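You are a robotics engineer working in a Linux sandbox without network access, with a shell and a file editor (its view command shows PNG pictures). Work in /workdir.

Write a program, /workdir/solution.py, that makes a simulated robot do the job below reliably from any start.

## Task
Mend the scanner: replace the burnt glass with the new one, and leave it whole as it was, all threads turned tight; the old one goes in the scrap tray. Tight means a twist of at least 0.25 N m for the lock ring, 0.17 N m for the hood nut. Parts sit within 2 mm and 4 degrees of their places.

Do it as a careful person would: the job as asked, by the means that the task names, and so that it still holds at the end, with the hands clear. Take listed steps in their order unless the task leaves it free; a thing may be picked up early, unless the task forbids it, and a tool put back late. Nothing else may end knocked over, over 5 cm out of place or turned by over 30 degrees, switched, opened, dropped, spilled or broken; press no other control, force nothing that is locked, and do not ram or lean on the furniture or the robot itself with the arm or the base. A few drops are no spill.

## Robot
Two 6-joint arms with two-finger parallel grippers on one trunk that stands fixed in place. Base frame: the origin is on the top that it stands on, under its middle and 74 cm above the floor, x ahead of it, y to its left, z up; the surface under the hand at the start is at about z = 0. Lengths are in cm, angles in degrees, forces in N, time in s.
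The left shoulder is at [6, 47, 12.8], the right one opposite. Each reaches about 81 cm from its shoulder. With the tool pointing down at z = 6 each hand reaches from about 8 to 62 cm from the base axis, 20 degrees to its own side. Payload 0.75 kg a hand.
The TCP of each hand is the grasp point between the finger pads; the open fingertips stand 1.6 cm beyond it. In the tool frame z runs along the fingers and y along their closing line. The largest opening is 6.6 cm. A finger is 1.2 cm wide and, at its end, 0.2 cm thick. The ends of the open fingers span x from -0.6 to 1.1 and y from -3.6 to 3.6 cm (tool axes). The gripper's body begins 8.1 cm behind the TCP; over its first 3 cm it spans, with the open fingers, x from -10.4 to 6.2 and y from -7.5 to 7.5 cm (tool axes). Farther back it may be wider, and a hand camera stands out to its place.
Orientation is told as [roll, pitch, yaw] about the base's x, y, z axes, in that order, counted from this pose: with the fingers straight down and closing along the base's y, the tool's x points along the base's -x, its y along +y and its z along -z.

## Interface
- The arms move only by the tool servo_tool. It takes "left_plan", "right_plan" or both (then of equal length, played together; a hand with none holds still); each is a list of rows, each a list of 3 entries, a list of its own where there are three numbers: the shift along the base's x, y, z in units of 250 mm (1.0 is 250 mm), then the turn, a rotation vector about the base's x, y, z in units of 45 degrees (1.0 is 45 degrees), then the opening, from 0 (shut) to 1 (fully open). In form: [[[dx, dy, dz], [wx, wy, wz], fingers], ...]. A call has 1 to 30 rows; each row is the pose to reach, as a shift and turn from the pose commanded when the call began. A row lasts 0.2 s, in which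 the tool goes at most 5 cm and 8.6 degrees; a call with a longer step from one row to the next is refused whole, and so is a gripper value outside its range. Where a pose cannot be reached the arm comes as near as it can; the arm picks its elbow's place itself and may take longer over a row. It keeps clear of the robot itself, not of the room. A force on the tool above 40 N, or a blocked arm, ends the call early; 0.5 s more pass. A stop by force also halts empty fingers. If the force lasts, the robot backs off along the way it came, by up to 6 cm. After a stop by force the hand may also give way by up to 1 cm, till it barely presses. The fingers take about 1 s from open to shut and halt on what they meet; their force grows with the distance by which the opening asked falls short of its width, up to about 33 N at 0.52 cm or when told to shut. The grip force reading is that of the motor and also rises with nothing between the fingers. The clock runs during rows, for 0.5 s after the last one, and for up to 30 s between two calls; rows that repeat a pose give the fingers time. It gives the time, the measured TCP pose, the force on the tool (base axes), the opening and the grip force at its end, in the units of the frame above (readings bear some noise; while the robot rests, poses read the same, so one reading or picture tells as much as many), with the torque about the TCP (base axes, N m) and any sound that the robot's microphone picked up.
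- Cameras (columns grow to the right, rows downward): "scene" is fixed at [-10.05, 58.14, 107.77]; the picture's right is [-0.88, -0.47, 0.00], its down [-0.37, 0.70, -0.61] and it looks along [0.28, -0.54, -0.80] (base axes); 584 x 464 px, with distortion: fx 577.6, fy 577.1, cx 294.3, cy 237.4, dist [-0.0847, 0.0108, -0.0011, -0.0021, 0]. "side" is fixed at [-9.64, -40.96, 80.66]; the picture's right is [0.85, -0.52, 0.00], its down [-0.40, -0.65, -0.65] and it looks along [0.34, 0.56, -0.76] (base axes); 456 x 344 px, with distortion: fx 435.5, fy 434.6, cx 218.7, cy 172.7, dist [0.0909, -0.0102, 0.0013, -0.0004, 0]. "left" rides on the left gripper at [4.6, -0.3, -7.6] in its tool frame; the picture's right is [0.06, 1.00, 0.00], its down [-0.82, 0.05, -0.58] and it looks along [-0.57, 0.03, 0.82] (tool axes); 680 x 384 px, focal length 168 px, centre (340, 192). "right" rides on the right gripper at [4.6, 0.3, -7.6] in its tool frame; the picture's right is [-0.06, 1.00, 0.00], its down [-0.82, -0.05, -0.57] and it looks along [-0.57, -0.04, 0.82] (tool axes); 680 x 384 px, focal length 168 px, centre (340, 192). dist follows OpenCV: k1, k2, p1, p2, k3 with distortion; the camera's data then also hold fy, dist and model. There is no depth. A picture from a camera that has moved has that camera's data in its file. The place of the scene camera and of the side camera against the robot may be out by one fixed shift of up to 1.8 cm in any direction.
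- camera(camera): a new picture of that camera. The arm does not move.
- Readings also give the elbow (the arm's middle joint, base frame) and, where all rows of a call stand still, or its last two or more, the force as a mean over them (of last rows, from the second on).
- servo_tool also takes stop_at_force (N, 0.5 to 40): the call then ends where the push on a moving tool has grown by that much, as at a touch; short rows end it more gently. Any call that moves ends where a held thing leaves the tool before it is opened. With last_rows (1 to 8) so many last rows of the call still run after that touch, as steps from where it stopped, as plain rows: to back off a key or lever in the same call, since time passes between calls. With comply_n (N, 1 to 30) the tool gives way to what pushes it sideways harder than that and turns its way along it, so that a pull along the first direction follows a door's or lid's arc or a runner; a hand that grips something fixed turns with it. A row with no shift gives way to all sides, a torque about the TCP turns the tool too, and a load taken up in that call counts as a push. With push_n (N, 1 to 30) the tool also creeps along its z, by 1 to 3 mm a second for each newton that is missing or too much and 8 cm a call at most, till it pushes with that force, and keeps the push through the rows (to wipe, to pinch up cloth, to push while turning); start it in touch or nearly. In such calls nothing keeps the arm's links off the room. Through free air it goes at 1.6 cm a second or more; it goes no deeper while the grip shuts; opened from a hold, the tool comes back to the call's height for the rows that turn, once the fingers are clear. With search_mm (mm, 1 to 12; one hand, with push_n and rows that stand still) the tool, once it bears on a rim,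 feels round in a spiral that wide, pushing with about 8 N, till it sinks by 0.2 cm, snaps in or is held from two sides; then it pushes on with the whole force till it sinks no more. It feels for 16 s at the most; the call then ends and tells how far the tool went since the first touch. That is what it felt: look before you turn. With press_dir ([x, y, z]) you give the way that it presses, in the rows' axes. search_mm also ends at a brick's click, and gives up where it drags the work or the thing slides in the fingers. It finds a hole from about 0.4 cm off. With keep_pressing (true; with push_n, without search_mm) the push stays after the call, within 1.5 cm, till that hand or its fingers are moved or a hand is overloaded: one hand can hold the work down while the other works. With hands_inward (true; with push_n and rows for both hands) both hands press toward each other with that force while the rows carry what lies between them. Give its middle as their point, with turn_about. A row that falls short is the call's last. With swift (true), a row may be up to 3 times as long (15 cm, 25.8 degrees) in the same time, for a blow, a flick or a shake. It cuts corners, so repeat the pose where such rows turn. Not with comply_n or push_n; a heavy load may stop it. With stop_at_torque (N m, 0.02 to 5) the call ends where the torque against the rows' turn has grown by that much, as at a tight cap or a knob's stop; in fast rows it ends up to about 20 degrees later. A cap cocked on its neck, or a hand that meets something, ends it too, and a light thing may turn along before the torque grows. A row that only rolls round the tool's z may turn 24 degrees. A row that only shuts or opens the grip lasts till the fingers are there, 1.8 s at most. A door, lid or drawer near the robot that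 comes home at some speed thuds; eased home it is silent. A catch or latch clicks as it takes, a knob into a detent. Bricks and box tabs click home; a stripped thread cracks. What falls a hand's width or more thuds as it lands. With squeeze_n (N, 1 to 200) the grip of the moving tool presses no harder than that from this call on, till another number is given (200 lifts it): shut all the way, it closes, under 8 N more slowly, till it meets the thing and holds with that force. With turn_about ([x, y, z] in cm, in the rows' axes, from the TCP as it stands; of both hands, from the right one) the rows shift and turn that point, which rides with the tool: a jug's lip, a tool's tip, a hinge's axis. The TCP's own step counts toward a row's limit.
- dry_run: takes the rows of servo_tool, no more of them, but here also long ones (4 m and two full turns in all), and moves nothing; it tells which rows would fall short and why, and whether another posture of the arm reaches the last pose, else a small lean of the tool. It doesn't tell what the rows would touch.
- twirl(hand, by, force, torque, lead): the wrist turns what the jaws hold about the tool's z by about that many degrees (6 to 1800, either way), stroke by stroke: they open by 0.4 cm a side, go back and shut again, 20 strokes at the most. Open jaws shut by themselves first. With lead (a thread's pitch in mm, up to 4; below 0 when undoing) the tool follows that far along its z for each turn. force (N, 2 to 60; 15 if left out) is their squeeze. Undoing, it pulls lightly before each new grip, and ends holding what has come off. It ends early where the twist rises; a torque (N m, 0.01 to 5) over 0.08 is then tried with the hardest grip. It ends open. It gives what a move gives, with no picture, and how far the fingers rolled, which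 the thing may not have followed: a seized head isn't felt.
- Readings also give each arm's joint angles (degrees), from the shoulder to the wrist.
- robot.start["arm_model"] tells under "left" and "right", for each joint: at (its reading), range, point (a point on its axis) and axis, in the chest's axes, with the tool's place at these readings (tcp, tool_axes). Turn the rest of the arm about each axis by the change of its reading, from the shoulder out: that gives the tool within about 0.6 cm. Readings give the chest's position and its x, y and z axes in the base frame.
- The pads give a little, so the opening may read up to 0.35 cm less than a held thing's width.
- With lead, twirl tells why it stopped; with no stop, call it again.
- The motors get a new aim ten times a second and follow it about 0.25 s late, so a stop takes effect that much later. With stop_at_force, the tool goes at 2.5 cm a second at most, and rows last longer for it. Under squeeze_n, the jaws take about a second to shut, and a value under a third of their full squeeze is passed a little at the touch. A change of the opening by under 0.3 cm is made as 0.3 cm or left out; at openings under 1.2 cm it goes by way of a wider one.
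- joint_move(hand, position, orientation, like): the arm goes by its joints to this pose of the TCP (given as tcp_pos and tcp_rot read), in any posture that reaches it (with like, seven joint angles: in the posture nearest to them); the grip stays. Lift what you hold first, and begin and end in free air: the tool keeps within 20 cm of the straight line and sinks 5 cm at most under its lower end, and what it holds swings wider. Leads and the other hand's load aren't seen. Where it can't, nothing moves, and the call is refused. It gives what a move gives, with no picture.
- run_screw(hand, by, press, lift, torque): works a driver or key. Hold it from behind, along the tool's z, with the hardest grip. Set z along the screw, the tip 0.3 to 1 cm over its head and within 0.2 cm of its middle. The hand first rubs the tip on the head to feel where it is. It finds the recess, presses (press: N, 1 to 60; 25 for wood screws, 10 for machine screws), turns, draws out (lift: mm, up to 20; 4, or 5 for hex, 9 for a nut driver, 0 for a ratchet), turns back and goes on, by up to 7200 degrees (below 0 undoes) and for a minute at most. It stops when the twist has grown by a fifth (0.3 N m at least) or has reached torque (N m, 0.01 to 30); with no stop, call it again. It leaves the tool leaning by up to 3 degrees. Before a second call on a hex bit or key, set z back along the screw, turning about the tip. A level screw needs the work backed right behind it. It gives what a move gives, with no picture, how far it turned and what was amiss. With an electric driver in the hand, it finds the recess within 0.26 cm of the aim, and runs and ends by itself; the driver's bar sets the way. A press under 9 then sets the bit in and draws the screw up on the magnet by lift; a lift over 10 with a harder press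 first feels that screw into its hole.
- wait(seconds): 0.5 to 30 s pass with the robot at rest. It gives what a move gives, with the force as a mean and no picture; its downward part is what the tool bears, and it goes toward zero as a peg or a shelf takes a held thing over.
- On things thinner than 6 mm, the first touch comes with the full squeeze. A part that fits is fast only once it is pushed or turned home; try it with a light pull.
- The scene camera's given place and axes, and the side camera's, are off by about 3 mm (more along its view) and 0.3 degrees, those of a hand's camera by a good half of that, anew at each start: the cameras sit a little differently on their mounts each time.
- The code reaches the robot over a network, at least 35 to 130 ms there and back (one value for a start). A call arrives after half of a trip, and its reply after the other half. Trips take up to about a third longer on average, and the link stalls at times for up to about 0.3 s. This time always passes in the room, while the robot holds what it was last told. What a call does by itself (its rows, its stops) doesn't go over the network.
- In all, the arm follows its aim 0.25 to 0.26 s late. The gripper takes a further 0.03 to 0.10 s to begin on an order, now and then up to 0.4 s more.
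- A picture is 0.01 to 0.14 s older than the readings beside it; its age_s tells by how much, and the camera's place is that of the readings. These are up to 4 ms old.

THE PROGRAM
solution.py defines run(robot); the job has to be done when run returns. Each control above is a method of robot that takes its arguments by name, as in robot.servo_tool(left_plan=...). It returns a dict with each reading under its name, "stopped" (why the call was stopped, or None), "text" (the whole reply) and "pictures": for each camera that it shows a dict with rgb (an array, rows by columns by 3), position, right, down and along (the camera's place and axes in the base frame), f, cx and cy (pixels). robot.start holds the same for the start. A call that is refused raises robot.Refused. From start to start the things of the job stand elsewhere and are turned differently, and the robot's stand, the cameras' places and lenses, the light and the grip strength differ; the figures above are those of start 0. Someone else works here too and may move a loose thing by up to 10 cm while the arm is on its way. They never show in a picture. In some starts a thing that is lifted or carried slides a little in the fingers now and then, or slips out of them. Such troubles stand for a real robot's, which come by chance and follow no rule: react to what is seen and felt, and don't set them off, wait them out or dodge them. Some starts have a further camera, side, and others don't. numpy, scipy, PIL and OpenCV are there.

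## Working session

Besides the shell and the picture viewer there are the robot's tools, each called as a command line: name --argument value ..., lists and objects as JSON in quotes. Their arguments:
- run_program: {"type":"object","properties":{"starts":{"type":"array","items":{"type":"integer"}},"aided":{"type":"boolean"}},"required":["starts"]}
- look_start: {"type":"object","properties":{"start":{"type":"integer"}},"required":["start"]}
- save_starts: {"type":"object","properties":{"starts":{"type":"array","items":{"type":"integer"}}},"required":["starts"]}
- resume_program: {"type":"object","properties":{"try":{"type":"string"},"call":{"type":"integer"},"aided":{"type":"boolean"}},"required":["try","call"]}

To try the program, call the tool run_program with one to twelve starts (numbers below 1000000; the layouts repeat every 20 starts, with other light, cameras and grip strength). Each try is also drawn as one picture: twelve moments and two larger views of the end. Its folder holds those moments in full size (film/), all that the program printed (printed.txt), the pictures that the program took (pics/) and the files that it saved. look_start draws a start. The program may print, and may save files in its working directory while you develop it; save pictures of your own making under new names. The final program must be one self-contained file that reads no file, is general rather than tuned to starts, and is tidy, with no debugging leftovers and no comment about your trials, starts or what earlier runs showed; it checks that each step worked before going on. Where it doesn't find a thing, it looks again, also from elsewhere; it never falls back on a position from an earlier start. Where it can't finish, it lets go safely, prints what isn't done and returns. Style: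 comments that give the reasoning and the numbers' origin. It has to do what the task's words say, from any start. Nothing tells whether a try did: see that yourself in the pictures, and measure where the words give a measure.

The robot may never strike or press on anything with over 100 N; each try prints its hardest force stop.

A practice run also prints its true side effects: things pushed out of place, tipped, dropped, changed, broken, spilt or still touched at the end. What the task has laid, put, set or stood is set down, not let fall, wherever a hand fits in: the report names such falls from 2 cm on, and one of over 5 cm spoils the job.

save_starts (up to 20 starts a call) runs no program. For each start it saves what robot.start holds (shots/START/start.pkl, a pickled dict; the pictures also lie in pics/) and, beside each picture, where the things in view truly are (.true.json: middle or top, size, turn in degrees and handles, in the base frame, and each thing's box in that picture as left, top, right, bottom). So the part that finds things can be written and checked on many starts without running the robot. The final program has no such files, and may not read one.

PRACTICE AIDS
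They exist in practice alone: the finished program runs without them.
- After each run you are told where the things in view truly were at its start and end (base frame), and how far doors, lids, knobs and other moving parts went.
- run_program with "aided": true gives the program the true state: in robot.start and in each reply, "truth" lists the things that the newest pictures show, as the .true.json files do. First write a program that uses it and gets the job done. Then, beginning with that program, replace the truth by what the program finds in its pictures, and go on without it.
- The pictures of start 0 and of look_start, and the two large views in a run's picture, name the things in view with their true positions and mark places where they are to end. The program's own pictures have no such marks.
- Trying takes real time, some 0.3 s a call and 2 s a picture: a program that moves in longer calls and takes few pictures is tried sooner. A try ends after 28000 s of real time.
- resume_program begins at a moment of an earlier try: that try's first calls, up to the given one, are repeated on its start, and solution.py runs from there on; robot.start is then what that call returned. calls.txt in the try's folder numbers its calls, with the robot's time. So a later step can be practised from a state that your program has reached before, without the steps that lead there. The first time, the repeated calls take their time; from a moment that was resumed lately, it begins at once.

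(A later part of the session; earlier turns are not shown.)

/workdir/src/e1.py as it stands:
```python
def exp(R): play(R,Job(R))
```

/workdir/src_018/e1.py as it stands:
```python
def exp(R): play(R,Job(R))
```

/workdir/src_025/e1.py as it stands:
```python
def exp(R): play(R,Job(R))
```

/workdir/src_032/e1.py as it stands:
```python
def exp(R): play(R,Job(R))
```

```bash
                self.edges = self.survey.update(view, self, self.room.on_scanner(), (foot, axes)) if score > 0.15 else 0
            self.surveyed |= self.edges >= 3
            good += self.edges >= 3
            if good == 2:
                return
        self.surveyed = False
        raise Trouble(f"the {self.side} camera does not make out the scanner")

    def viewpoints(self, middle):
        """Up to three poses, as close as there is room for, that show a place from 6 cm or more apart."""
        chosen = []
        for height, back in ((6, 6), (9, 7), (8, 0), (13, 8), (13, 0), (18, 10)):
            options = [(middle + facing(yaw) @ [back, 0, -height], facing(yaw)) for yaw in range(0, 360, 30)]
            while len(chosen) < 3:
                options = [(tcp, axes) for tcp, axes in options
                           if all(length(tcp - at + (axes - turned) @ self.mount[0]) > 6 for at, turned in chosen)]
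                pose = self.stance(options, 0.0, FULL_OPEN, least=2.0)
                if pose is None:
                    break
                chosen.append(pose)
        return sorted(chosen, key=lambda pose: self.roll_for(*pose))


class Hand(Rover):
    """An arm that takes, puts and screws parts."""

    # Taking

    def headings(self, part, foot, turned):
        """The headings at which the fingers may close on a part."""
        if 12 < tilt_of(turned) < 168:        # across its axis
            return heading_of(turned[:, 2]) + np.array([0, 180])
        if part.grasp:
            return [yaw_of(turned) + part.grasp[0]]
        if self.room.on_seat(part, foot):     # along a diagonal, from the outside, the camera sees the most edges
            return [self.survey.state[2] + yaw for yaw in (-135, -45, 45, 135) if yaw * part.seat[1] <= 0]
        return range(0, 360, 15)

    @staticmethod
    def bite(part, foot, turned, yaw, lean):
        """The pose that has a part's waist between the fingertips, and those clear of what it lies on."""
        axes, shape = facing(yaw, lean), part.shape
        waist = foot + shape.waist * turned[:, 2]
        if abs(lean) <= 10 and tilt_of(turned) < 12:      # a thread has to lie on the wrist's axis
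            return waist - axes @ [0 if part.tight else PAD, 0, part.grip - shape.waist], axes
        across = (shape.points @ turned.T + foot - waist) @ axes[:, 1]
        tcp = waist - axes @ [PAD, -(across.min() + across.max()) / 2, TIP - 0.6]
        return tcp + max(foot[2] + shape.bottom(turned) + 0.15 - fingertip_height(tcp, axes), 0) * UP, axes

    def grasp(self, part, foot, turned, way=SQUARE):
        """The best pose to take a part that is at a pose, or None.

        A SQUARE grip can put it on its seat.  A RIGHTING one leans towards its top, so that leaning
        back turns it up by as much as a right angle.  A LIFTING one can carry it elsewhere.
        A PINCHING one comes from any side that the opening allows, and is good for sliding it only."""
        options, yaws, opening = [], self.headings(part, foot, turned), part.opening
        if way == PINCHING:
            opening, points = part.wide, part.shape.points @ turned.T
            yaws = [yaw for yaw in range(0, 360, 15) if np.ptp(points @ spin(yaw)[:, 1]) < opening - 0.6]
        for yaw in yaws:
            along = lean_for(facing(yaw).T @ turned[:, 2])
            if way == SQUARE and tilt_of(turned) < 12:
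                # Leaning makes the arm longer, which the tall hood may need.
                leans = [part.grasp[1]] if part.grasp else [0, -10, 10] if part.shape is HOOD else [0]
            elif way == RIGHTING and tilt_of(turned) >= 12:
                leans = LEANS if tilt_of(turned) >= 168 else [np.clip(-along, *LEANS)]
            else:
                leans = [0, -15, 15, -30, 30, -45] if way in (LIFTING, PINCHING) else []
            options += [self.bite(part, foot, turned, yaw, lean) for lean in leans]
        if way == PINCHING:                   # the edge of the pads will do
            options = [(tcp + spin(yaw_of(axes)) @ [off, 0, 0], axes)
                       for off in (0, -0.5, 0.5) for tcp, axes in options]
        return self.stance(options, self.lift_for(part, foot), opening, part, *self.room.bed(part, foot),
                           least=0.5 if way in (SQUARE, RIGHTING) else 0.15)

    def lift_for(self, part, foot):
        """How far a part has to go straight up: to a centimetre over what it sits in, or well off the table."""
        return max(part.gates[0] + 1.0 - foot[2], 2.0) if self.room.on_seat(part, foot) else 2.3

    def behold(self, part, view, spread, search):
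        """Correct a loose part's pose from a view."""
        upright = tilt_of(part.axes) < 3
        tilt = 0.5 if upright and part.foot[2] < 1 else 2.0
        foot, turned, found = self.measure(part, view, part.foot, part.axes, [spread, spread, 0.2, tilt, tilt], search)
        if found < (0.55 if upright else 0.4):            # the pose of a lying part is known less well
            part.lost = part.dropped = True
            raise Trouble(f"the {part.name} is not where it was")
        part.foot, part.axes = foot, turned

    def approach(self, part, pose, opening):
        """Bring the open fingers round a part, to a pose that is corrected by what the camera sees."""
        (tcp, axes), waist, turned = pose, part.waist(), part.axes
        clear = part.top() - fingertip_height(tcp, axes)  # this much higher, the fingertips are level with its top

        def corrected():
            self.room.things()
            turn = spin(rotvec(part.axes @ turned.T)[2])
            return part.waist() + turn @ (pose[0] - waist), turn @ pose[1]

        self.travel(tcp + (clear + (1.5 if self.room.over_scanner(part.foot) else 3.5)) * UP, axes, opening)
        view = self.see()
        if part.mounted:
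            self.room.things()
            if part.shape.shift_in(view, part.foot, part.axes, 8)[1] < 0.25:
                part.mounted, part.lost, part.dropped = False, True, True
                raise Trouble(f"the {part.name} does not show on the scanner")
        else:
            self.behold(part, view, 2.0, 45)
            if length(corrected()[0] - tcp) > 2.0:        # the room round the fingers has to be judged anew
                raise Trouble(f"the {part.name} stands elsewhere than expected")
            tcp, axes = corrected()
            self.move(tcp + (clear + 0.8) * UP, axes, speed=1.5)
            self.settle(tcp + (clear + 0.8) * UP, axes, within=0.15)
            self.behold(part, self.see(), 0.5, 12)
        tcp, axes = corrected()
        self.move(tcp, axes, speed=1.0)
        self.settle(tcp, axes, height=0.15)

    def pick(self, part, pose):
        """Take a part, undoing its thread if it is on one, and lift it clear."""
        self.approach(part, pose, part.opening)
        if part.tight and self.room.on_thread(part):
            self.unscrew(part)
        else:
            self.grip(0.0, squeeze_n=part.squeeze)
        self.check_width(part)
        tcp, axes = self.pose()
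        if part.shape is HOOD and part.mounted:           # it has to go back the way it came
            part.grasp = yaw_of(pose[1]) - yaw_of(part.axes), round(lean_for(pose[1][2]))
        # The pads centre the part and turn its axis across their closing line.
        hold = axes.T @ part.axes
        waist = axes.T @ (part.waist() - tcp)
        hold = aligning(hold[:, 2], hold[:, 2] * [1, 0, 1]) @ hold
        self.tip, self.hold = self.taken = waist * [1, 0, 1] - part.shape.waist * hold[:, 2], hold
        lift, self.held, part.mounted, part.foot = self.lift_for(part, part.foot), part, False, None
        self.move(tcp + lift * UP, axes, speed=0.8, free=False)
        self.see()

    def drag(self, part, pose):
        """Pinch a part that lies in a tight spot, and slide it 5 cm into the open."""
        self.approach(part, pose, part.wide)
        tcp, axes = self.pose()
        shifts = circle([0, 0, 0.3], 5.0, 12)
        ends = part.middle() + shifts
        cost = self.strain(ends) - np.minimum(self.room.clearance(ends[:, None], part), 8)
        for shift in shifts[np.argsort(cost)][:5]:
            if self.stance([(tcp + shift, axes)], 3.0, part.wide, part, least=0.15):
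                self.grip(0.0, squeeze_n=part.squeeze)
                self.move(tcp + shift, axes, speed=1.0)
                part.foot = part.foot + shift
                break
        self.withdraw(part, part.wide)

    def square(self):
        """Whether the load can go on its seat as it is held.  A thread must not wobble as the wrist rolls."""
        if self.held.tight:
            return length(self.tip[:2]) < 0.25 and abs(lean_for(self.hold[:, 2])) < 3.5
        return abs(lean_for(self.hold[:, 2])) < 15

    # Carrying

    def carry(self, foot, turns, lift, *but, least=0.5):
        """The best of some tool axes, and the TCP, to hold the load with its foot at a place; or None."""
        options = [(foot - axes @ self.tip, axes) for axes in turns]
        return self.stance(options, lift, self.held.opening, *but, least=least)

    def ferry(self, tcp, axes):
        """Carry the load to a pose.  It goes down or up beside the scanner, and is low while it travels and turns."""
        ends = sorted([self.pose(), (tcp, axes)], key=lambda pose: pose[0][2])
        (low, _), (high, turned) = ends
        if self.room.over_scanner(high, 1.0) and not self.room.over_scanner(low, 1.0):
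            height = 2.3 - (turned @ self.tip)[2] - self.held.shape.bottom(turned @ self.hold)
            spots = np.vstack([circle([*high[:2], height], radius) for radius in range(7, 18, 2)])
            # The high stretch counts threefold, since a part is safer near the table.
            cost = 3 * np.linalg.norm((spots - high)[:, :2], axis=1) + np.linalg.norm((spots - low)[:, :2], axis=1)
            direct = 3 * length((high - low)[:2]) + 0.1 * abs(self.roll_for(*ends[0]) - self.roll_for(*ends[1]))
            free = self.room.clearance(self.outline([(spot, turned) for spot in spots], self.opening))
            for k in np.argsort(cost):
                if cost[k] > direct - 3:
                    break
                if free[k] > 2.5 and self.stance([(spots[k], turned)], high[2] - height, self.opening):
                    self.travel(spots[k], turned)
                    break
        self.travel(tcp, axes)

    # Putting

    def let_go(self):
        """Open, rise clear of the part, and look at it."""
        part, turned = self.held, self.pose()[1] @ self.hold
        part.foot, part.axes, self.held = self.foot(), turned, None
        part.dropped = tilt_of(turned) > 15   # laid on its side, it may roll
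        if not part.dropped:
            part.axes = aligning(turned[:, 2], UP) @ turned
        self.withdraw(part)
        if not part.dropped:
            self.behold(part, self.see(), 0.4, 12)

    def withdraw(self, part, opening=None):
        """Open, and rise until the fingertips are well over a part."""
        self.grip(opening or part.opening)
        tcp, axes = self.pose()
        self.room.things()
        self.move(tcp + (part.top() - fingertip_height(tcp, axes) + 1.2) * UP, axes, speed=1.0)

    def laying(self, yaws=range(0, 360, 15)):
        """Tool axes that set the load down upright or, if that takes too much lean, on its side or head.

        A part rocks onto its face by itself from 8 degrees off."""
        upright = lean_for(self.hold[:, 2])
        leans = upright - np.sign(upright) * np.array([0, 90, 180])
        lean = next(np.clip(lean, *LEANS) for lean in leans if LEANS[0] - 8 < lean < LEANS[1] + 8)
        return [facing(yaw, lean) for yaw in yaws]

    def set_down(self, spot, yaw):
        """Lower the load until it rests on a spot, whose height is known to a centimetre, and let go."""
        axes = self.laying([yaw])[0]
        foot = spot - self.held.shape.bottom(axes @ self.hold) * UP
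        self.move(foot + 0.9 * UP - axes @ self.tip, axes, speed=1.5)
        if not self.lower(foot - 1.2 * UP, axes, self.tip) or self.foot()[2] > foot[2] + 0.8:
            raise Trouble(f"the {self.held.name} does not come to rest")
        self.let_go()

    def park(self, partner=None):
        """Set the load down on the nearest free spot of the table from which a hand can take it further."""
        part, turns, taker = self.held, self.laying(), partner or self
        lying = tilt_of(turns[0] @ self.hold) > 45
        spots = self.room.free_places(part)
        # A short way is best, but behind the robot and within 20 cm of its mast it is cramped.
        strain = np.array([self.strain(spots), taker.strain(spots)])
        cost = (np.linalg.norm(spots - self.foot(), axis=1) + 2 * strain.sum(0)
                + 2 * np.maximum(-spots[:, 0], 0) + 2 * np.maximum(20 - np.linalg.norm(spots, axis=1), 0))
        spots = spots[[k for k in np.argsort(cost) if strain[:, k].max() < 10]]
        gaps = self.room.clearance(spots[:, None] + UP) - part.shape.girth
        for least in (3.5, 2.5, 1.5):
            for spot in spots[gaps > least]:
                foot = spot - part.shape.bottom(turns[0] @ self.hold) * UP
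                pose = self.carry(foot, turns, 4.0, least=least)
                if pose and taker.grasp(part, foot, pose[1] @ self.hold, RIGHTING if lying else SQUARE):
                    self.ferry(pose[0] + 2.3 * UP, pose[1])
                    self.see()
                    self.set_down(spot, yaw_of(pose[1]))
                    return
        raise Trouble(f"there is no room for the {part.name}")

    def discard(self):
        """Lay the load on the middle of the tray's floor, 0.4 above the table, once the tray is seen under it."""
        tray = self.room.tray
        for _ in range(4):
            pose = self.carry(tray.foot + 0.4 * UP, self.laying(), 5.0, tray)
            if pose is None:
                raise Trouble(f"the {self.side} hand cannot get at the tray")
            self.ferry(pose[0] + 5.0 * UP, pose[1])
            score, foot, axes = self.room.spot(tray, self.see())
            tray.lost = score < 0.35          # the fingers and their load hide up to half of it
            if tray.lost:
                break
            moved, tray.foot, tray.axes = length(foot - tray.foot), foot, axes
            if moved < 1.2:
                self.set_down(foot + 0.4 * UP, yaw_of(pose[1]))
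                return
        raise Trouble("the tray is not where it was")

    def insert(self):
        """Put the load on its seat, start its thread if it has one, and keep the fingers on it."""
        part, seat = self.held, self.survey.place(self.held.seat)

        def axes_at(yaw):
            if part.shape is HOOD:            # its ears have to meet the studs
                return self.survey.axes @ self.hold.T
            return facing(yaw, 0.0 if part.tight else lean_for(self.hold[:, 2]))

        lift = part.gates[0] + 1.2 - part.seat[2]
        pose = self.carry(seat, [axes_at(yaw) for yaw in self.headings(part, seat, self.survey.axes)], lift,
                          *self.room.bed(part, seat))
        if pose is None:
            raise Trouble(f"the {self.side} hand cannot bring the {part.name} to its seat")
        yaw = yaw_of(pose[1])
        self.ferry(pose[0] + lift * UP, pose[1])
        self.see()
        self.settle(self.survey.place(part.seat) + lift * UP, axes_at(yaw), self.tip, within=0.15, height=0.4)
        # A picture is taken just over each gate.  Only a thread needs a push, to start.
        heights = [gate + 0.45 for gate in part.gates] + [part.seat[2] - (0.8 if part.tight else 0.1)]
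        # The fits have about 0.1 cm of play.  After two landings on a rim, the aim goes a little to the sides.
        for aside in [np.zeros(3)] * 2 + [*circle([0, 0, 0], 0.09, 3), *-circle([0, 0, 0], 0.15, 3)]:
            if not self.square():
                raise Trouble(f"the {part.name} sits askew in the fingers")
            for height in heights:
                if self.foot()[2] > height + 0.15:
                    rests = self.lower(self.survey.place([*part.seat[:2], height]) + aside, axes_at(yaw), self.tip)
                    self.see()
                    if rests:
                        break
            home = self.foot()[2] < part.seat[2] + 0.3 and tilt_of(self.pose()[1] @ self.hold) < 6
            if home and (not part.tight or self.start_thread()):
                return
            self.move(self.pose()[0] + 0.9 * UP, axes_at(yaw), speed=0.8, free=False)
        raise Trouble(f"the {part.name} does not go onto its seat")

    def leave_seated(self):
        """Let go of a part on its seat, and see that it sits.  One picture tells its distance only roughly."""
        part = self.held
        self.let_go()
        off = part.foot - self.survey.place(part.seat)
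        ray = part.foot - self.camera(self.survey.errors(self.side))[0]
        along = off @ ray / length(ray)
        if length(off - along * ray / length(ray)) > 0.17 or abs(along) > 0.4 or tilt_of(part.axes) > 6:
            part.dropped = True
            raise Trouble(f"the {part.name} does not sit right")
        part.mounted = True

    # Threads

    def regrip(self, part, roll):
        """Let go of a part on its thread, roll back, and take it again with the wrist on its axis."""
        if self.opening != part.opening:
            self.grip(part.opening)
        self.stroke(roll - self.roll)
        self.settle(self.survey.place(part.place) + part.grip * UP, facing(yaw_of(self.pose()[1])),
                    within=0.08, height=0.2)
        self.grip(0.0, squeeze_n=part.squeeze)
        self.check_width(part)

    def turn(self, part, angle, **options):
        """Turn a part along its thread.  Tells whether a stop ended that."""
        roll = self.roll
        stopped = self.stroke(angle, PITCH * angle / 360, **options)
        part.place[2] = np.clip(part.place[2] + PITCH * (self.roll - roll) / 360, part.tight, part.seat[2])
        return stopped

    def comes_off(self):
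        """Try the part with a light pull, of about 10 N.  A free one rises by more than half of the command."""
        height = self.pose()[0][2]
        self.follow([self.q + self.rise(0.4)], free=False)
        return self.pose()[0][2] > height + 0.17

    def unscrew(self, part):
        """Undo a part stroke by stroke, and end holding it."""
        for _ in range(14):                   # twice what the longer thread takes
            self.regrip(part, -self.ROLL)
            self.turn(part, 2 * self.ROLL)
            if self.comes_off():
                part.foot, part.axes = self.pose()[0] - part.grip * UP, np.eye(3)
                return
        raise Trouble(f"the {part.name} does not come off")

    def start_thread(self):
        """Turn the load, which is pressed on its seat.  Tells whether the thread now holds it."""
        part = self.held
        part.place[2] = part.seat[2]
        self.turn(part, -self.ROLL - self.roll, pace=15.0)
        if not self.comes_off():
            part.mounted, self.held = True, None
        return part.mounted

    def twist(self, part):
        """The torque about a part's axis."""
        return self.torque[2] + np.cross(self.pose()[0] - self.survey.place(part.place), self.force)[2] / 100

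    def nip_up(self, part):
        """Turn a snug part on in small steps.  Tells whether it got tight.

        The wrist's own friction adds up to 0.1 N m to the readings, and they scatter by 0.03.  Two of them
        have to pass the twist asked for by a good margin; ten will do without, where the fingers slip."""
        twists = []
        while len(twists) < 20 and self.roll > -self.ROLL - 5:
            self.turn(part, -4.0)
            twists.append(self.twist(part) - 0.1)
            for count, margin in ((2, 1.4), (10, 1.0)):
                if len(twists) >= count and np.mean(twists[-count:]) > margin * part.twist:
                    return True
        return False

    def tighten(self, part):
        """Run a part down its thread and turn it tight.  Each stroke leaves 30 degrees of the roll for that."""
        for _ in range(14):
            self.regrip(part, self.ROLL)
            # The stop acts a quarter second late, so the last turn is slow.
            pace = 5.0 if part.place[2] - part.tight < 1.2 * PITCH else 14.0
            if tight := self.turn(part, 30 - 2 * self.ROLL, pace=pace, stop_at_torque=0.1) and self.nip_up(part):
                break
        self.withdraw(part)
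        if not tight or part.place[2] - part.tight > 1.5 * PITCH:
            part.mounted = False              # it will be taken off and put on afresh
            raise Trouble(f"the {part.name} " + ("jams before its thread's end" if tight else "does not get tight"))

    # After a mishap

    def examine(self, part):
        """Tell how a fallen part lies, from pictures taken close by from several sides."""
        views = []
        for pose in self.viewpoints(part.middle()):
            self.travel(*pose, FULL_OPEN)
            views.append(self.room.without(self.see(), self.room.doubles(part)))
        score, foot, axes = part.shape.identify(views, part.middle())
        if score < 0.3:
            part.lost = True
            part.decoys.append(part.foot)
            raise Trouble(f"what looked like the {part.name} is something else")
        middle, floor = foot + axes @ part.shape.centre, self.room.floor(foot)
        if part.shape in (GLASS, BURNT) and tilt_of(axes) > 90:      # a glass is the same either way up
            axes = axes @ rot([0, 180, 0])
        if axes[:, 1] @ part.axes[:, 1] < 0:                         # of two headings that look alike, keep the nearer
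            axes = axes @ spin(180)
        # What is within 15 degrees of upright and half a centimetre of the floor stands on it.
        flat = aligning(axes[:, 2], np.sign(axes[2, 2]) * UP) @ axes
        lowest = middle[2] - (flat @ part.shape.centre)[2] + part.shape.bottom(flat)
        if abs(axes[2, 2]) > 0.96 and lowest < floor + 0.5:
            axes = flat
        foot = middle - axes @ part.shape.centre
        if foot[2] + part.shape.bottom(axes) < floor + 0.5:
            foot[2] = floor - part.shape.bottom(axes)
        part.foot, part.axes, part.dropped, part.decoys = foot, axes, False, []

    def abandon(self):
        """Set the load down right where it is."""
        if part := self.held:
            self.lower(self.foot() * [1, 1, 0] - 3 * UP, self.pose()[1], self.tip)
            self.let_go()
            part.dropped = True

    def recover(self):
        """Get empty and clear, setting down what is still held."""
        part = self.held
        if part:
            self.note(self.robot.wait(seconds=1.0))       # emptied fingers take a second to shut
        tcp, axes = self.pose()
        if part and self.spans(part):
            foot = self.foot()
            at_thread = part.tight and self.room.on_seat(part, foot) and foot[2] < part.gates[-1] + 0.3
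            if not at_thread or self.comes_off():
                if foot[2] < 2 or self.room.over_scanner(foot) and foot[2] < part.gates[0] + 0.8:
                    self.move(tcp + self.lift_for(part, foot) * UP, axes, speed=0.8, free=False)
                self.park()
                return
            part.mounted, self.held = True, None          # its thread holds it
        elif part:                                        # it has slipped out, and will be looked for below
            part.foot, part.axes, self.held = self.foot(), axes @ self.hold, None
            part.lost = part.dropped = True
            if not self.room.over_scanner(part.foot):
                part.foot[2] = 0.0
        if self.opening < 1:
            self.grip(min(self.width + 1.5, FULL_OPEN))
        if tcp[2] < 16:                                   # up there the fingertips clear the hood
            self.move(tcp + min(4.0, 16 - tcp[2]) * UP, axes, speed=1.0)
E
cat > h_job.py <<'E'


# ---------------------------------------------------------------------------------------- The job

class Job:
    """The steps of the leaflet, each tried again when it does not work out."""

    TRIES = 8

    def __init__(self, robot):
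        self.robot, self.survey = robot, Survey()
        self.room = Room(robot, self.survey)
        self.hands = [Hand(robot, side, self.room) for side in ("left", "right")]
        # Heights are the scanner's own.  Each grip keeps the fingertips just above what the part
        # sits in, and each opening leaves 0.7 cm or more on either side.  Metal gets the
        # full squeeze (200 sets no limit), glass less, and the rubber seal the least, to stay round.
        self.nuts = [Part("hood nut", NUT, (0, y, 7.2), [7.5], grip=3.3, opening=3.8, squeeze=200,
                          tight=6.6, twist=0.17) for y in (STUD_Y, -STUD_Y)]
        self.hood = Part("hood", HOOD, (0, 0, 6.2), [9.6, 7.5], grip=6.9, opening=6.0, squeeze=200)
        self.ring = Part("lock ring", RING, (0, 0, 7.4), [9.3, 7.8], grip=2.8, opening=FULL_OPEN, squeeze=200,
                         tight=7.1, twist=0.25)
        self.seal = Part("seal ring", SEAL, (0, 0, 8.3), [8.8], grip=1.85, opening=5.6, squeeze=10)
        self.burnt = Part("burnt glass", BURNT, (0, 0, 7.3), [7.8], grip=2.3, opening=5.2, squeeze=15)
        self.new = Part("new glass", GLASS, (0, 0, 7.3), [7.8], grip=2.3, opening=5.2, squeeze=15, mounted=False)
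        self.room.parts = [*self.nuts, self.hood, self.ring, self.seal, self.burnt, self.new]

    # Looking about

    def nearest(self, point):
        """Both hands, the nearer one first; the left one if that makes no odds."""
        return sorted(self.hands, key=lambda hand: length(hand.chain.shoulder - point) - (hand.side == "left"))

    def views(self, near=None):
        """Pictures from ever more places: above the last known one, the fixed cameras, then all round."""
        if near is not None:
            hand = self.nearest(near)[0]
            above = np.r_[near[:2] + 0.15 * (hand.chain.shoulder - near)[:2], 18.0]
            options = [(above, facing(hand.bearing(near) + turn)) for turn in range(-90, 91, 30)]
            if pose := hand.stance(options, 0.0, FULL_OPEN, least=2.0):
                self.use(hand).travel(*pose, FULL_OPEN)
                yield hand.see()
        self.stand_clear()
        yield from self.room.fixed_views()
        # The hands go lower than the leaflet's top only once its place is known.
        stations = (45, 30, 31), (75, 30, 31), (10, 28, 31), (60, 38, 22), (30, 30, 20), (90, 30, 20)
        for (turn, radius, height), hand in product(stations, self.hands):
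            pose = hand.lookout(turn, radius, height)
            if height > 30 or not self.room.leaflet.lost and hand.stance([pose], 0.0, FULL_OPEN, least=3.0):
                self.use(hand).travel(*pose)
                yield hand.see()

    def find(self, *things):
        """Look for those of some things that are lost, until each has matched well."""
        best = {thing: (0.0,) for thing in things if thing.lost}
        if not best:
            return
        for view in self.views(next(iter(best)).foot):
            self.room.note_table(view)
            for thing in [thing for thing in best if thing.lost]:
                found = self.room.spot(thing, view)
                best[thing] = max(best[thing], found, key=lambda found: found[0])
                if found[0] > thing.sure:
                    self.room.accept(thing, *found[1:])
            if not any(thing.lost for thing in best):
                return
        # What is partly hidden in all views matches less well.
        for thing in [thing for thing in best if thing.lost]:
            if best[thing][0] < 0.7 * thing.sure:
                raise Trouble(f"the {thing.name} is nowhere to be seen")
            self.room.accept(thing, *best[thing][1:])

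    def locate(self, part):
        """Make sure that a part's place is known and, after a fall, how it lies."""
        self.find(part)
        if part.dropped:
            hand = next((hand for hand in self.nearest(part.foot) if len(hand.viewpoints(part.middle())) > 1), None)
            if hand is None:
                part.lost = True
                part.decoys.append(part.foot)
                raise Trouble(f"neither hand can get a close look at the {part.name}")
            self.ready(hand).examine(part)
        self.room.things()

    # Sharing the work

    def use(self, hand):
        """Clear the way for a hand."""
        for other in self.hands:
            if other is not hand:
                other.rest()
        return hand

    def ready(self, hand):
        """Clear the way for a hand, and see that it knows where it is."""
        if not self.use(hand).surveyed:
            hand.take_bearings()
        return hand

    def choose(self, part, hands, ways):
        """The first of some hands that can take a part in the first of some ways, and its pose for that."""
        for way, hand in product(ways, hands):
            if hand.grasp(part, part.foot, part.axes, way):
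                self.ready(hand)
                self.room.things()            # taking bearings has refined the scanner's place
                if pose := hand.grasp(part, part.foot, part.axes, way):
                    return hand, pose
        return None, None

    def take(self, part):
        """Pick a part up anyhow, and tell the hand.  One that no grip fits is slid into the open, for another try."""
        hand, pose = self.choose(part, self.nearest(part.foot), (SQUARE, RIGHTING, LIFTING))
        if hand:
            hand.pick(part, pose)
            return hand
        part.dropped = not part.mounted       # it will be looked at afresh
        if not self.room.bed(part, part.foot):
            hand, pose = self.choose(part, self.nearest(part.foot), [PINCHING])
            if hand:
                hand.drag(part, pose)
        raise Trouble(f"the {part.name} is hard to get at")

    def fetch(self, part, goal, ways=(SQUARE,)):
        """Pick a part up with a hand that can bring it to a goal.

        Where that cannot be done at once, it is first turned up, or passed on by way of the table."""
        takers = [hand for hand in self.nearest(goal[0]) if hand.grasp(part, *goal)]
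        if not takers:
            raise Trouble(f"neither hand can bring the {part.name} to its place")
        for _ in range(5):                    # turning it up from its head takes two
            self.locate(part)
            hand, pose = self.choose(part, takers, ways)
            if hand:
                hand.pick(part, pose)
                return hand
            self.take(part).park(takers[0])
        raise Trouble(f"the {part.name} cannot be taken as it lies")

    # The steps.  Each can be begun again from wherever it broke off.

    def prepare(self):
        """Find the things, and where the table is free."""
        room = self.room
        for hand in self.hands:
            hand.look()
            if hand.pose()[0][2] < 30:        # back from the leaflet, and above it
                bearing, radius, _ = hand.polar(hand.pose()[0])
                hand.move(*hand.lookout(abs(bearing), min(radius, 32.0)))
        self.find(room.scanner, room.leaflet, room.tray, self.new)
        self.stand_clear()
        for view in room.fixed_views():
            room.note_table(view)

    def take_off(self, part):
        """Take a part off the scanner and set it down on the table."""
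        self.locate(part)
        if self.room.over_scanner(part.foot, part.shape.radius + 1.0):
            self.take(part).park()
            self.locate(part)

    def discard(self, part):
        """Lay a part in the tray, and see that it lies there."""
        tray = self.room.tray
        self.find(tray)
        self.locate(part)
        if not self.room.in_tray(part.middle()):
            self.fetch(part, (tray.foot + 0.4 * UP, np.eye(3)), (SQUARE, RIGHTING)).discard()
            self.locate(part)
        if not self.room.in_tray(part.middle()):
            raise Trouble(f"the {part.name} is not in the tray")

    def put_on(self, part):
        """Put a part on its seat, and turn it tight if it has a thread."""
        if part.mounted:                      # its thread has taken, but is not tight yet
            hand, pose = self.choose(part, self.nearest(part.foot), [SQUARE])
            if hand is None:
                raise Trouble(f"neither hand can get at the {part.name}")
            hand.approach(part, pose, part.opening)
        else:
            hand = self.fetch(part, (self.survey.place(part.seat), self.survey.axes))
            hand.insert()
        if part.tight:
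            hand.tighten(part)
        else:
            hand.leave_seated()

    def review(self, part):
        """Look into the tray once more, since someone else works here too."""
        view = next(self.views(part.foot))
        if part.shape.shift_in(view, part.foot, part.axes, 20)[1] < 0.4:
            part.lost = part.dropped = self.room.tray.lost = True
        self.discard(part)

    def stand_clear(self):
        for hand in self.hands:
            hand.rest()

    def steps(self):
        """Each step in words, its method and its part."""
        outer = [*self.nuts, self.hood, self.ring, self.seal]
        return ([("find the scanner, the tray and the new glass", self.prepare)]
                + [(f"take off the {part.name}", self.take_off, part) for part in outer]
                + [("put the burnt glass in the tray", self.discard, self.burnt)]
                + [(f"put on the {part.name}", self.put_on, part) for part in [self.new, *outer[::-1]]]
                + [("see that the burnt glass is still in the tray", self.review, self.burnt),
                   ("take the hands away", self.stand_clear)])

    # Trying again

    def works(self, step, *parts):
        """Whether a step goes through.  A fit that does not converge shows as a ValueError or a cv2.error."""
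        try:
            step(*parts)
        except (Trouble, self.robot.Refused, ValueError, cv2.error) as trouble:
            print(f"Setback: {trouble}")
            return False
        return True

    def recover(self):
        """Get both hands empty and clear, setting down what they hold.  Tells whether they are empty."""
        for hand in self.hands:
            for step in [hand.recover] * 4 + [hand.abandon]:
                if self.works(step):
                    break
        return not any(hand.held for hand in self.hands)

    def attempt(self, step, *parts):
        """Whether a step can be done, in a few tries."""
        for _ in range(self.TRIES):
            if self.works(step, *parts):
                return True
            if not self.recover():
                break
        return False


def run(robot):
    job = Job(robot)
    steps = job.steps()
    while steps and job.attempt(*steps[0][1:]):
        steps.pop(0)
    if steps:
        job.works(job.stand_clear)
        print("Not done: " + "; ".join(step[0] for step in steps))
    else:
        print("The scanner is mended.")
E
cd ../tmp; cat > e32.py <<'E'
from ed import *
sub('c_arm.py','''        self.command = self.chain.inverse(self.read_tcp, facing(round(yaw_of(self.read_axes) / 5) * 5), self.q)
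''','''        command = self.chain.inverse(self.read_tcp, facing(round(yaw_of(self.read_axes) / 5) * 5), self.q)
        self.command = self.q if command is None else command
''')
sub('c_arm.py','''        if self.q[2] < self.BENT:
            goal = self.read_tcp + spin(self.bearing(self.read_tcp)) @ [-7, 0, 2]
            like = np.insert(np.r_[self.q[0], self.EASY, self.q[5]], 2, 0.0)
            self.note(self.robot.joint_move(hand=self.side, position=list(goal), orientation=[0, 0, 0],
                                            like=list(like)))
''','''        for draw in (7, 11, 15):
            if self.q[2] < self.BENT:
                goal = self.read_tcp + spin(self.bearing(self.read_tcp)) @ [-draw, 0, 2]
                like = np.insert(np.r_[self.q[0], self.EASY, self.q[5]], 2, 0.0)
                with suppress(self.robot.Refused):
                    self.note(self.robot.joint_move(hand=self.side, position=list(goal), orientation=[0, 0, 0],
                                                    like=list(like)))
''')
sub('a_geom.py','from copy import copy\n','from contextlib import suppress\nfrom copy import copy\n')
E
cat ed.py; python3 e32.py; cd ..; cat build.sh; awk 'length>120{print FILENAME": "FNR": "length}' src/[a-z]_*.py
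```

```text
def sub(f,old,new,cnt=1):
    f='/workdir/src/'+f;s=open(f).read();assert s.count(old)>=1,(f,old);open(f,'w').write(s.replace(old,new,cnt))
def cut(f,a,b,new):
    f='/workdir/src/'+f;s=open(f).read();i=s.index(a);j=s.index(b,i) if b else len(s);open(f,'w').write(s[:i]+new+s[j:])
cd /workdir; cat src/[a-z]_*.py src/dev.py src/$1 > solution.py; python3 -c "import solution"
```

```bash
cd /workdir; ./build.sh e1.py; cat > final.sh <<'E'
cd /workdir; cat src/[a-z]_*.py > solution.py; python3 -c "import solution"; wc solution.py
E
chmod +x final.sh; cd tmp; timeout 560 python3 mock.py 2>&1 | tr '\n' ';'
```

```text
0 175 1552 7;1 176 1541 8;2 175 1579 9;3 183 1562 8;4 179 1626 7;5 173 1611 8;6 185 1671 9;7 181 1761 7;8 180 1729 8;9 177 1565 8;10 184 1657 11;11 180 1602 10;12 185 1611 10;13 175 1629 7;14 175 1547 6;15 181 1651 7;16 191 1796 10;17 181 1566 7;18 181 1667 8;19 177 1592 9;
```

```bash
cd /workdir; ./final.sh; grep -n -i -E "truth|pickle|open\(|debug|trial" solution.py; tail -15 solution.py
```

```text
  2068  13506 107571 solution.py
654:        def misfit(trial):
655:            self.aim(view, arm, trial)
            if not self.recover():
                break
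        return False


def run(robot):
    job = Job(robot)
    steps = job.steps()
    while steps and job.attempt(*steps[0][1:]):
        steps.pop(0)
    if steps:
        job.works(job.stand_clear)
        print("Not done: " + "; ".join(step[0] for step in steps))
    else:
        print("The scanner is mended.")
```

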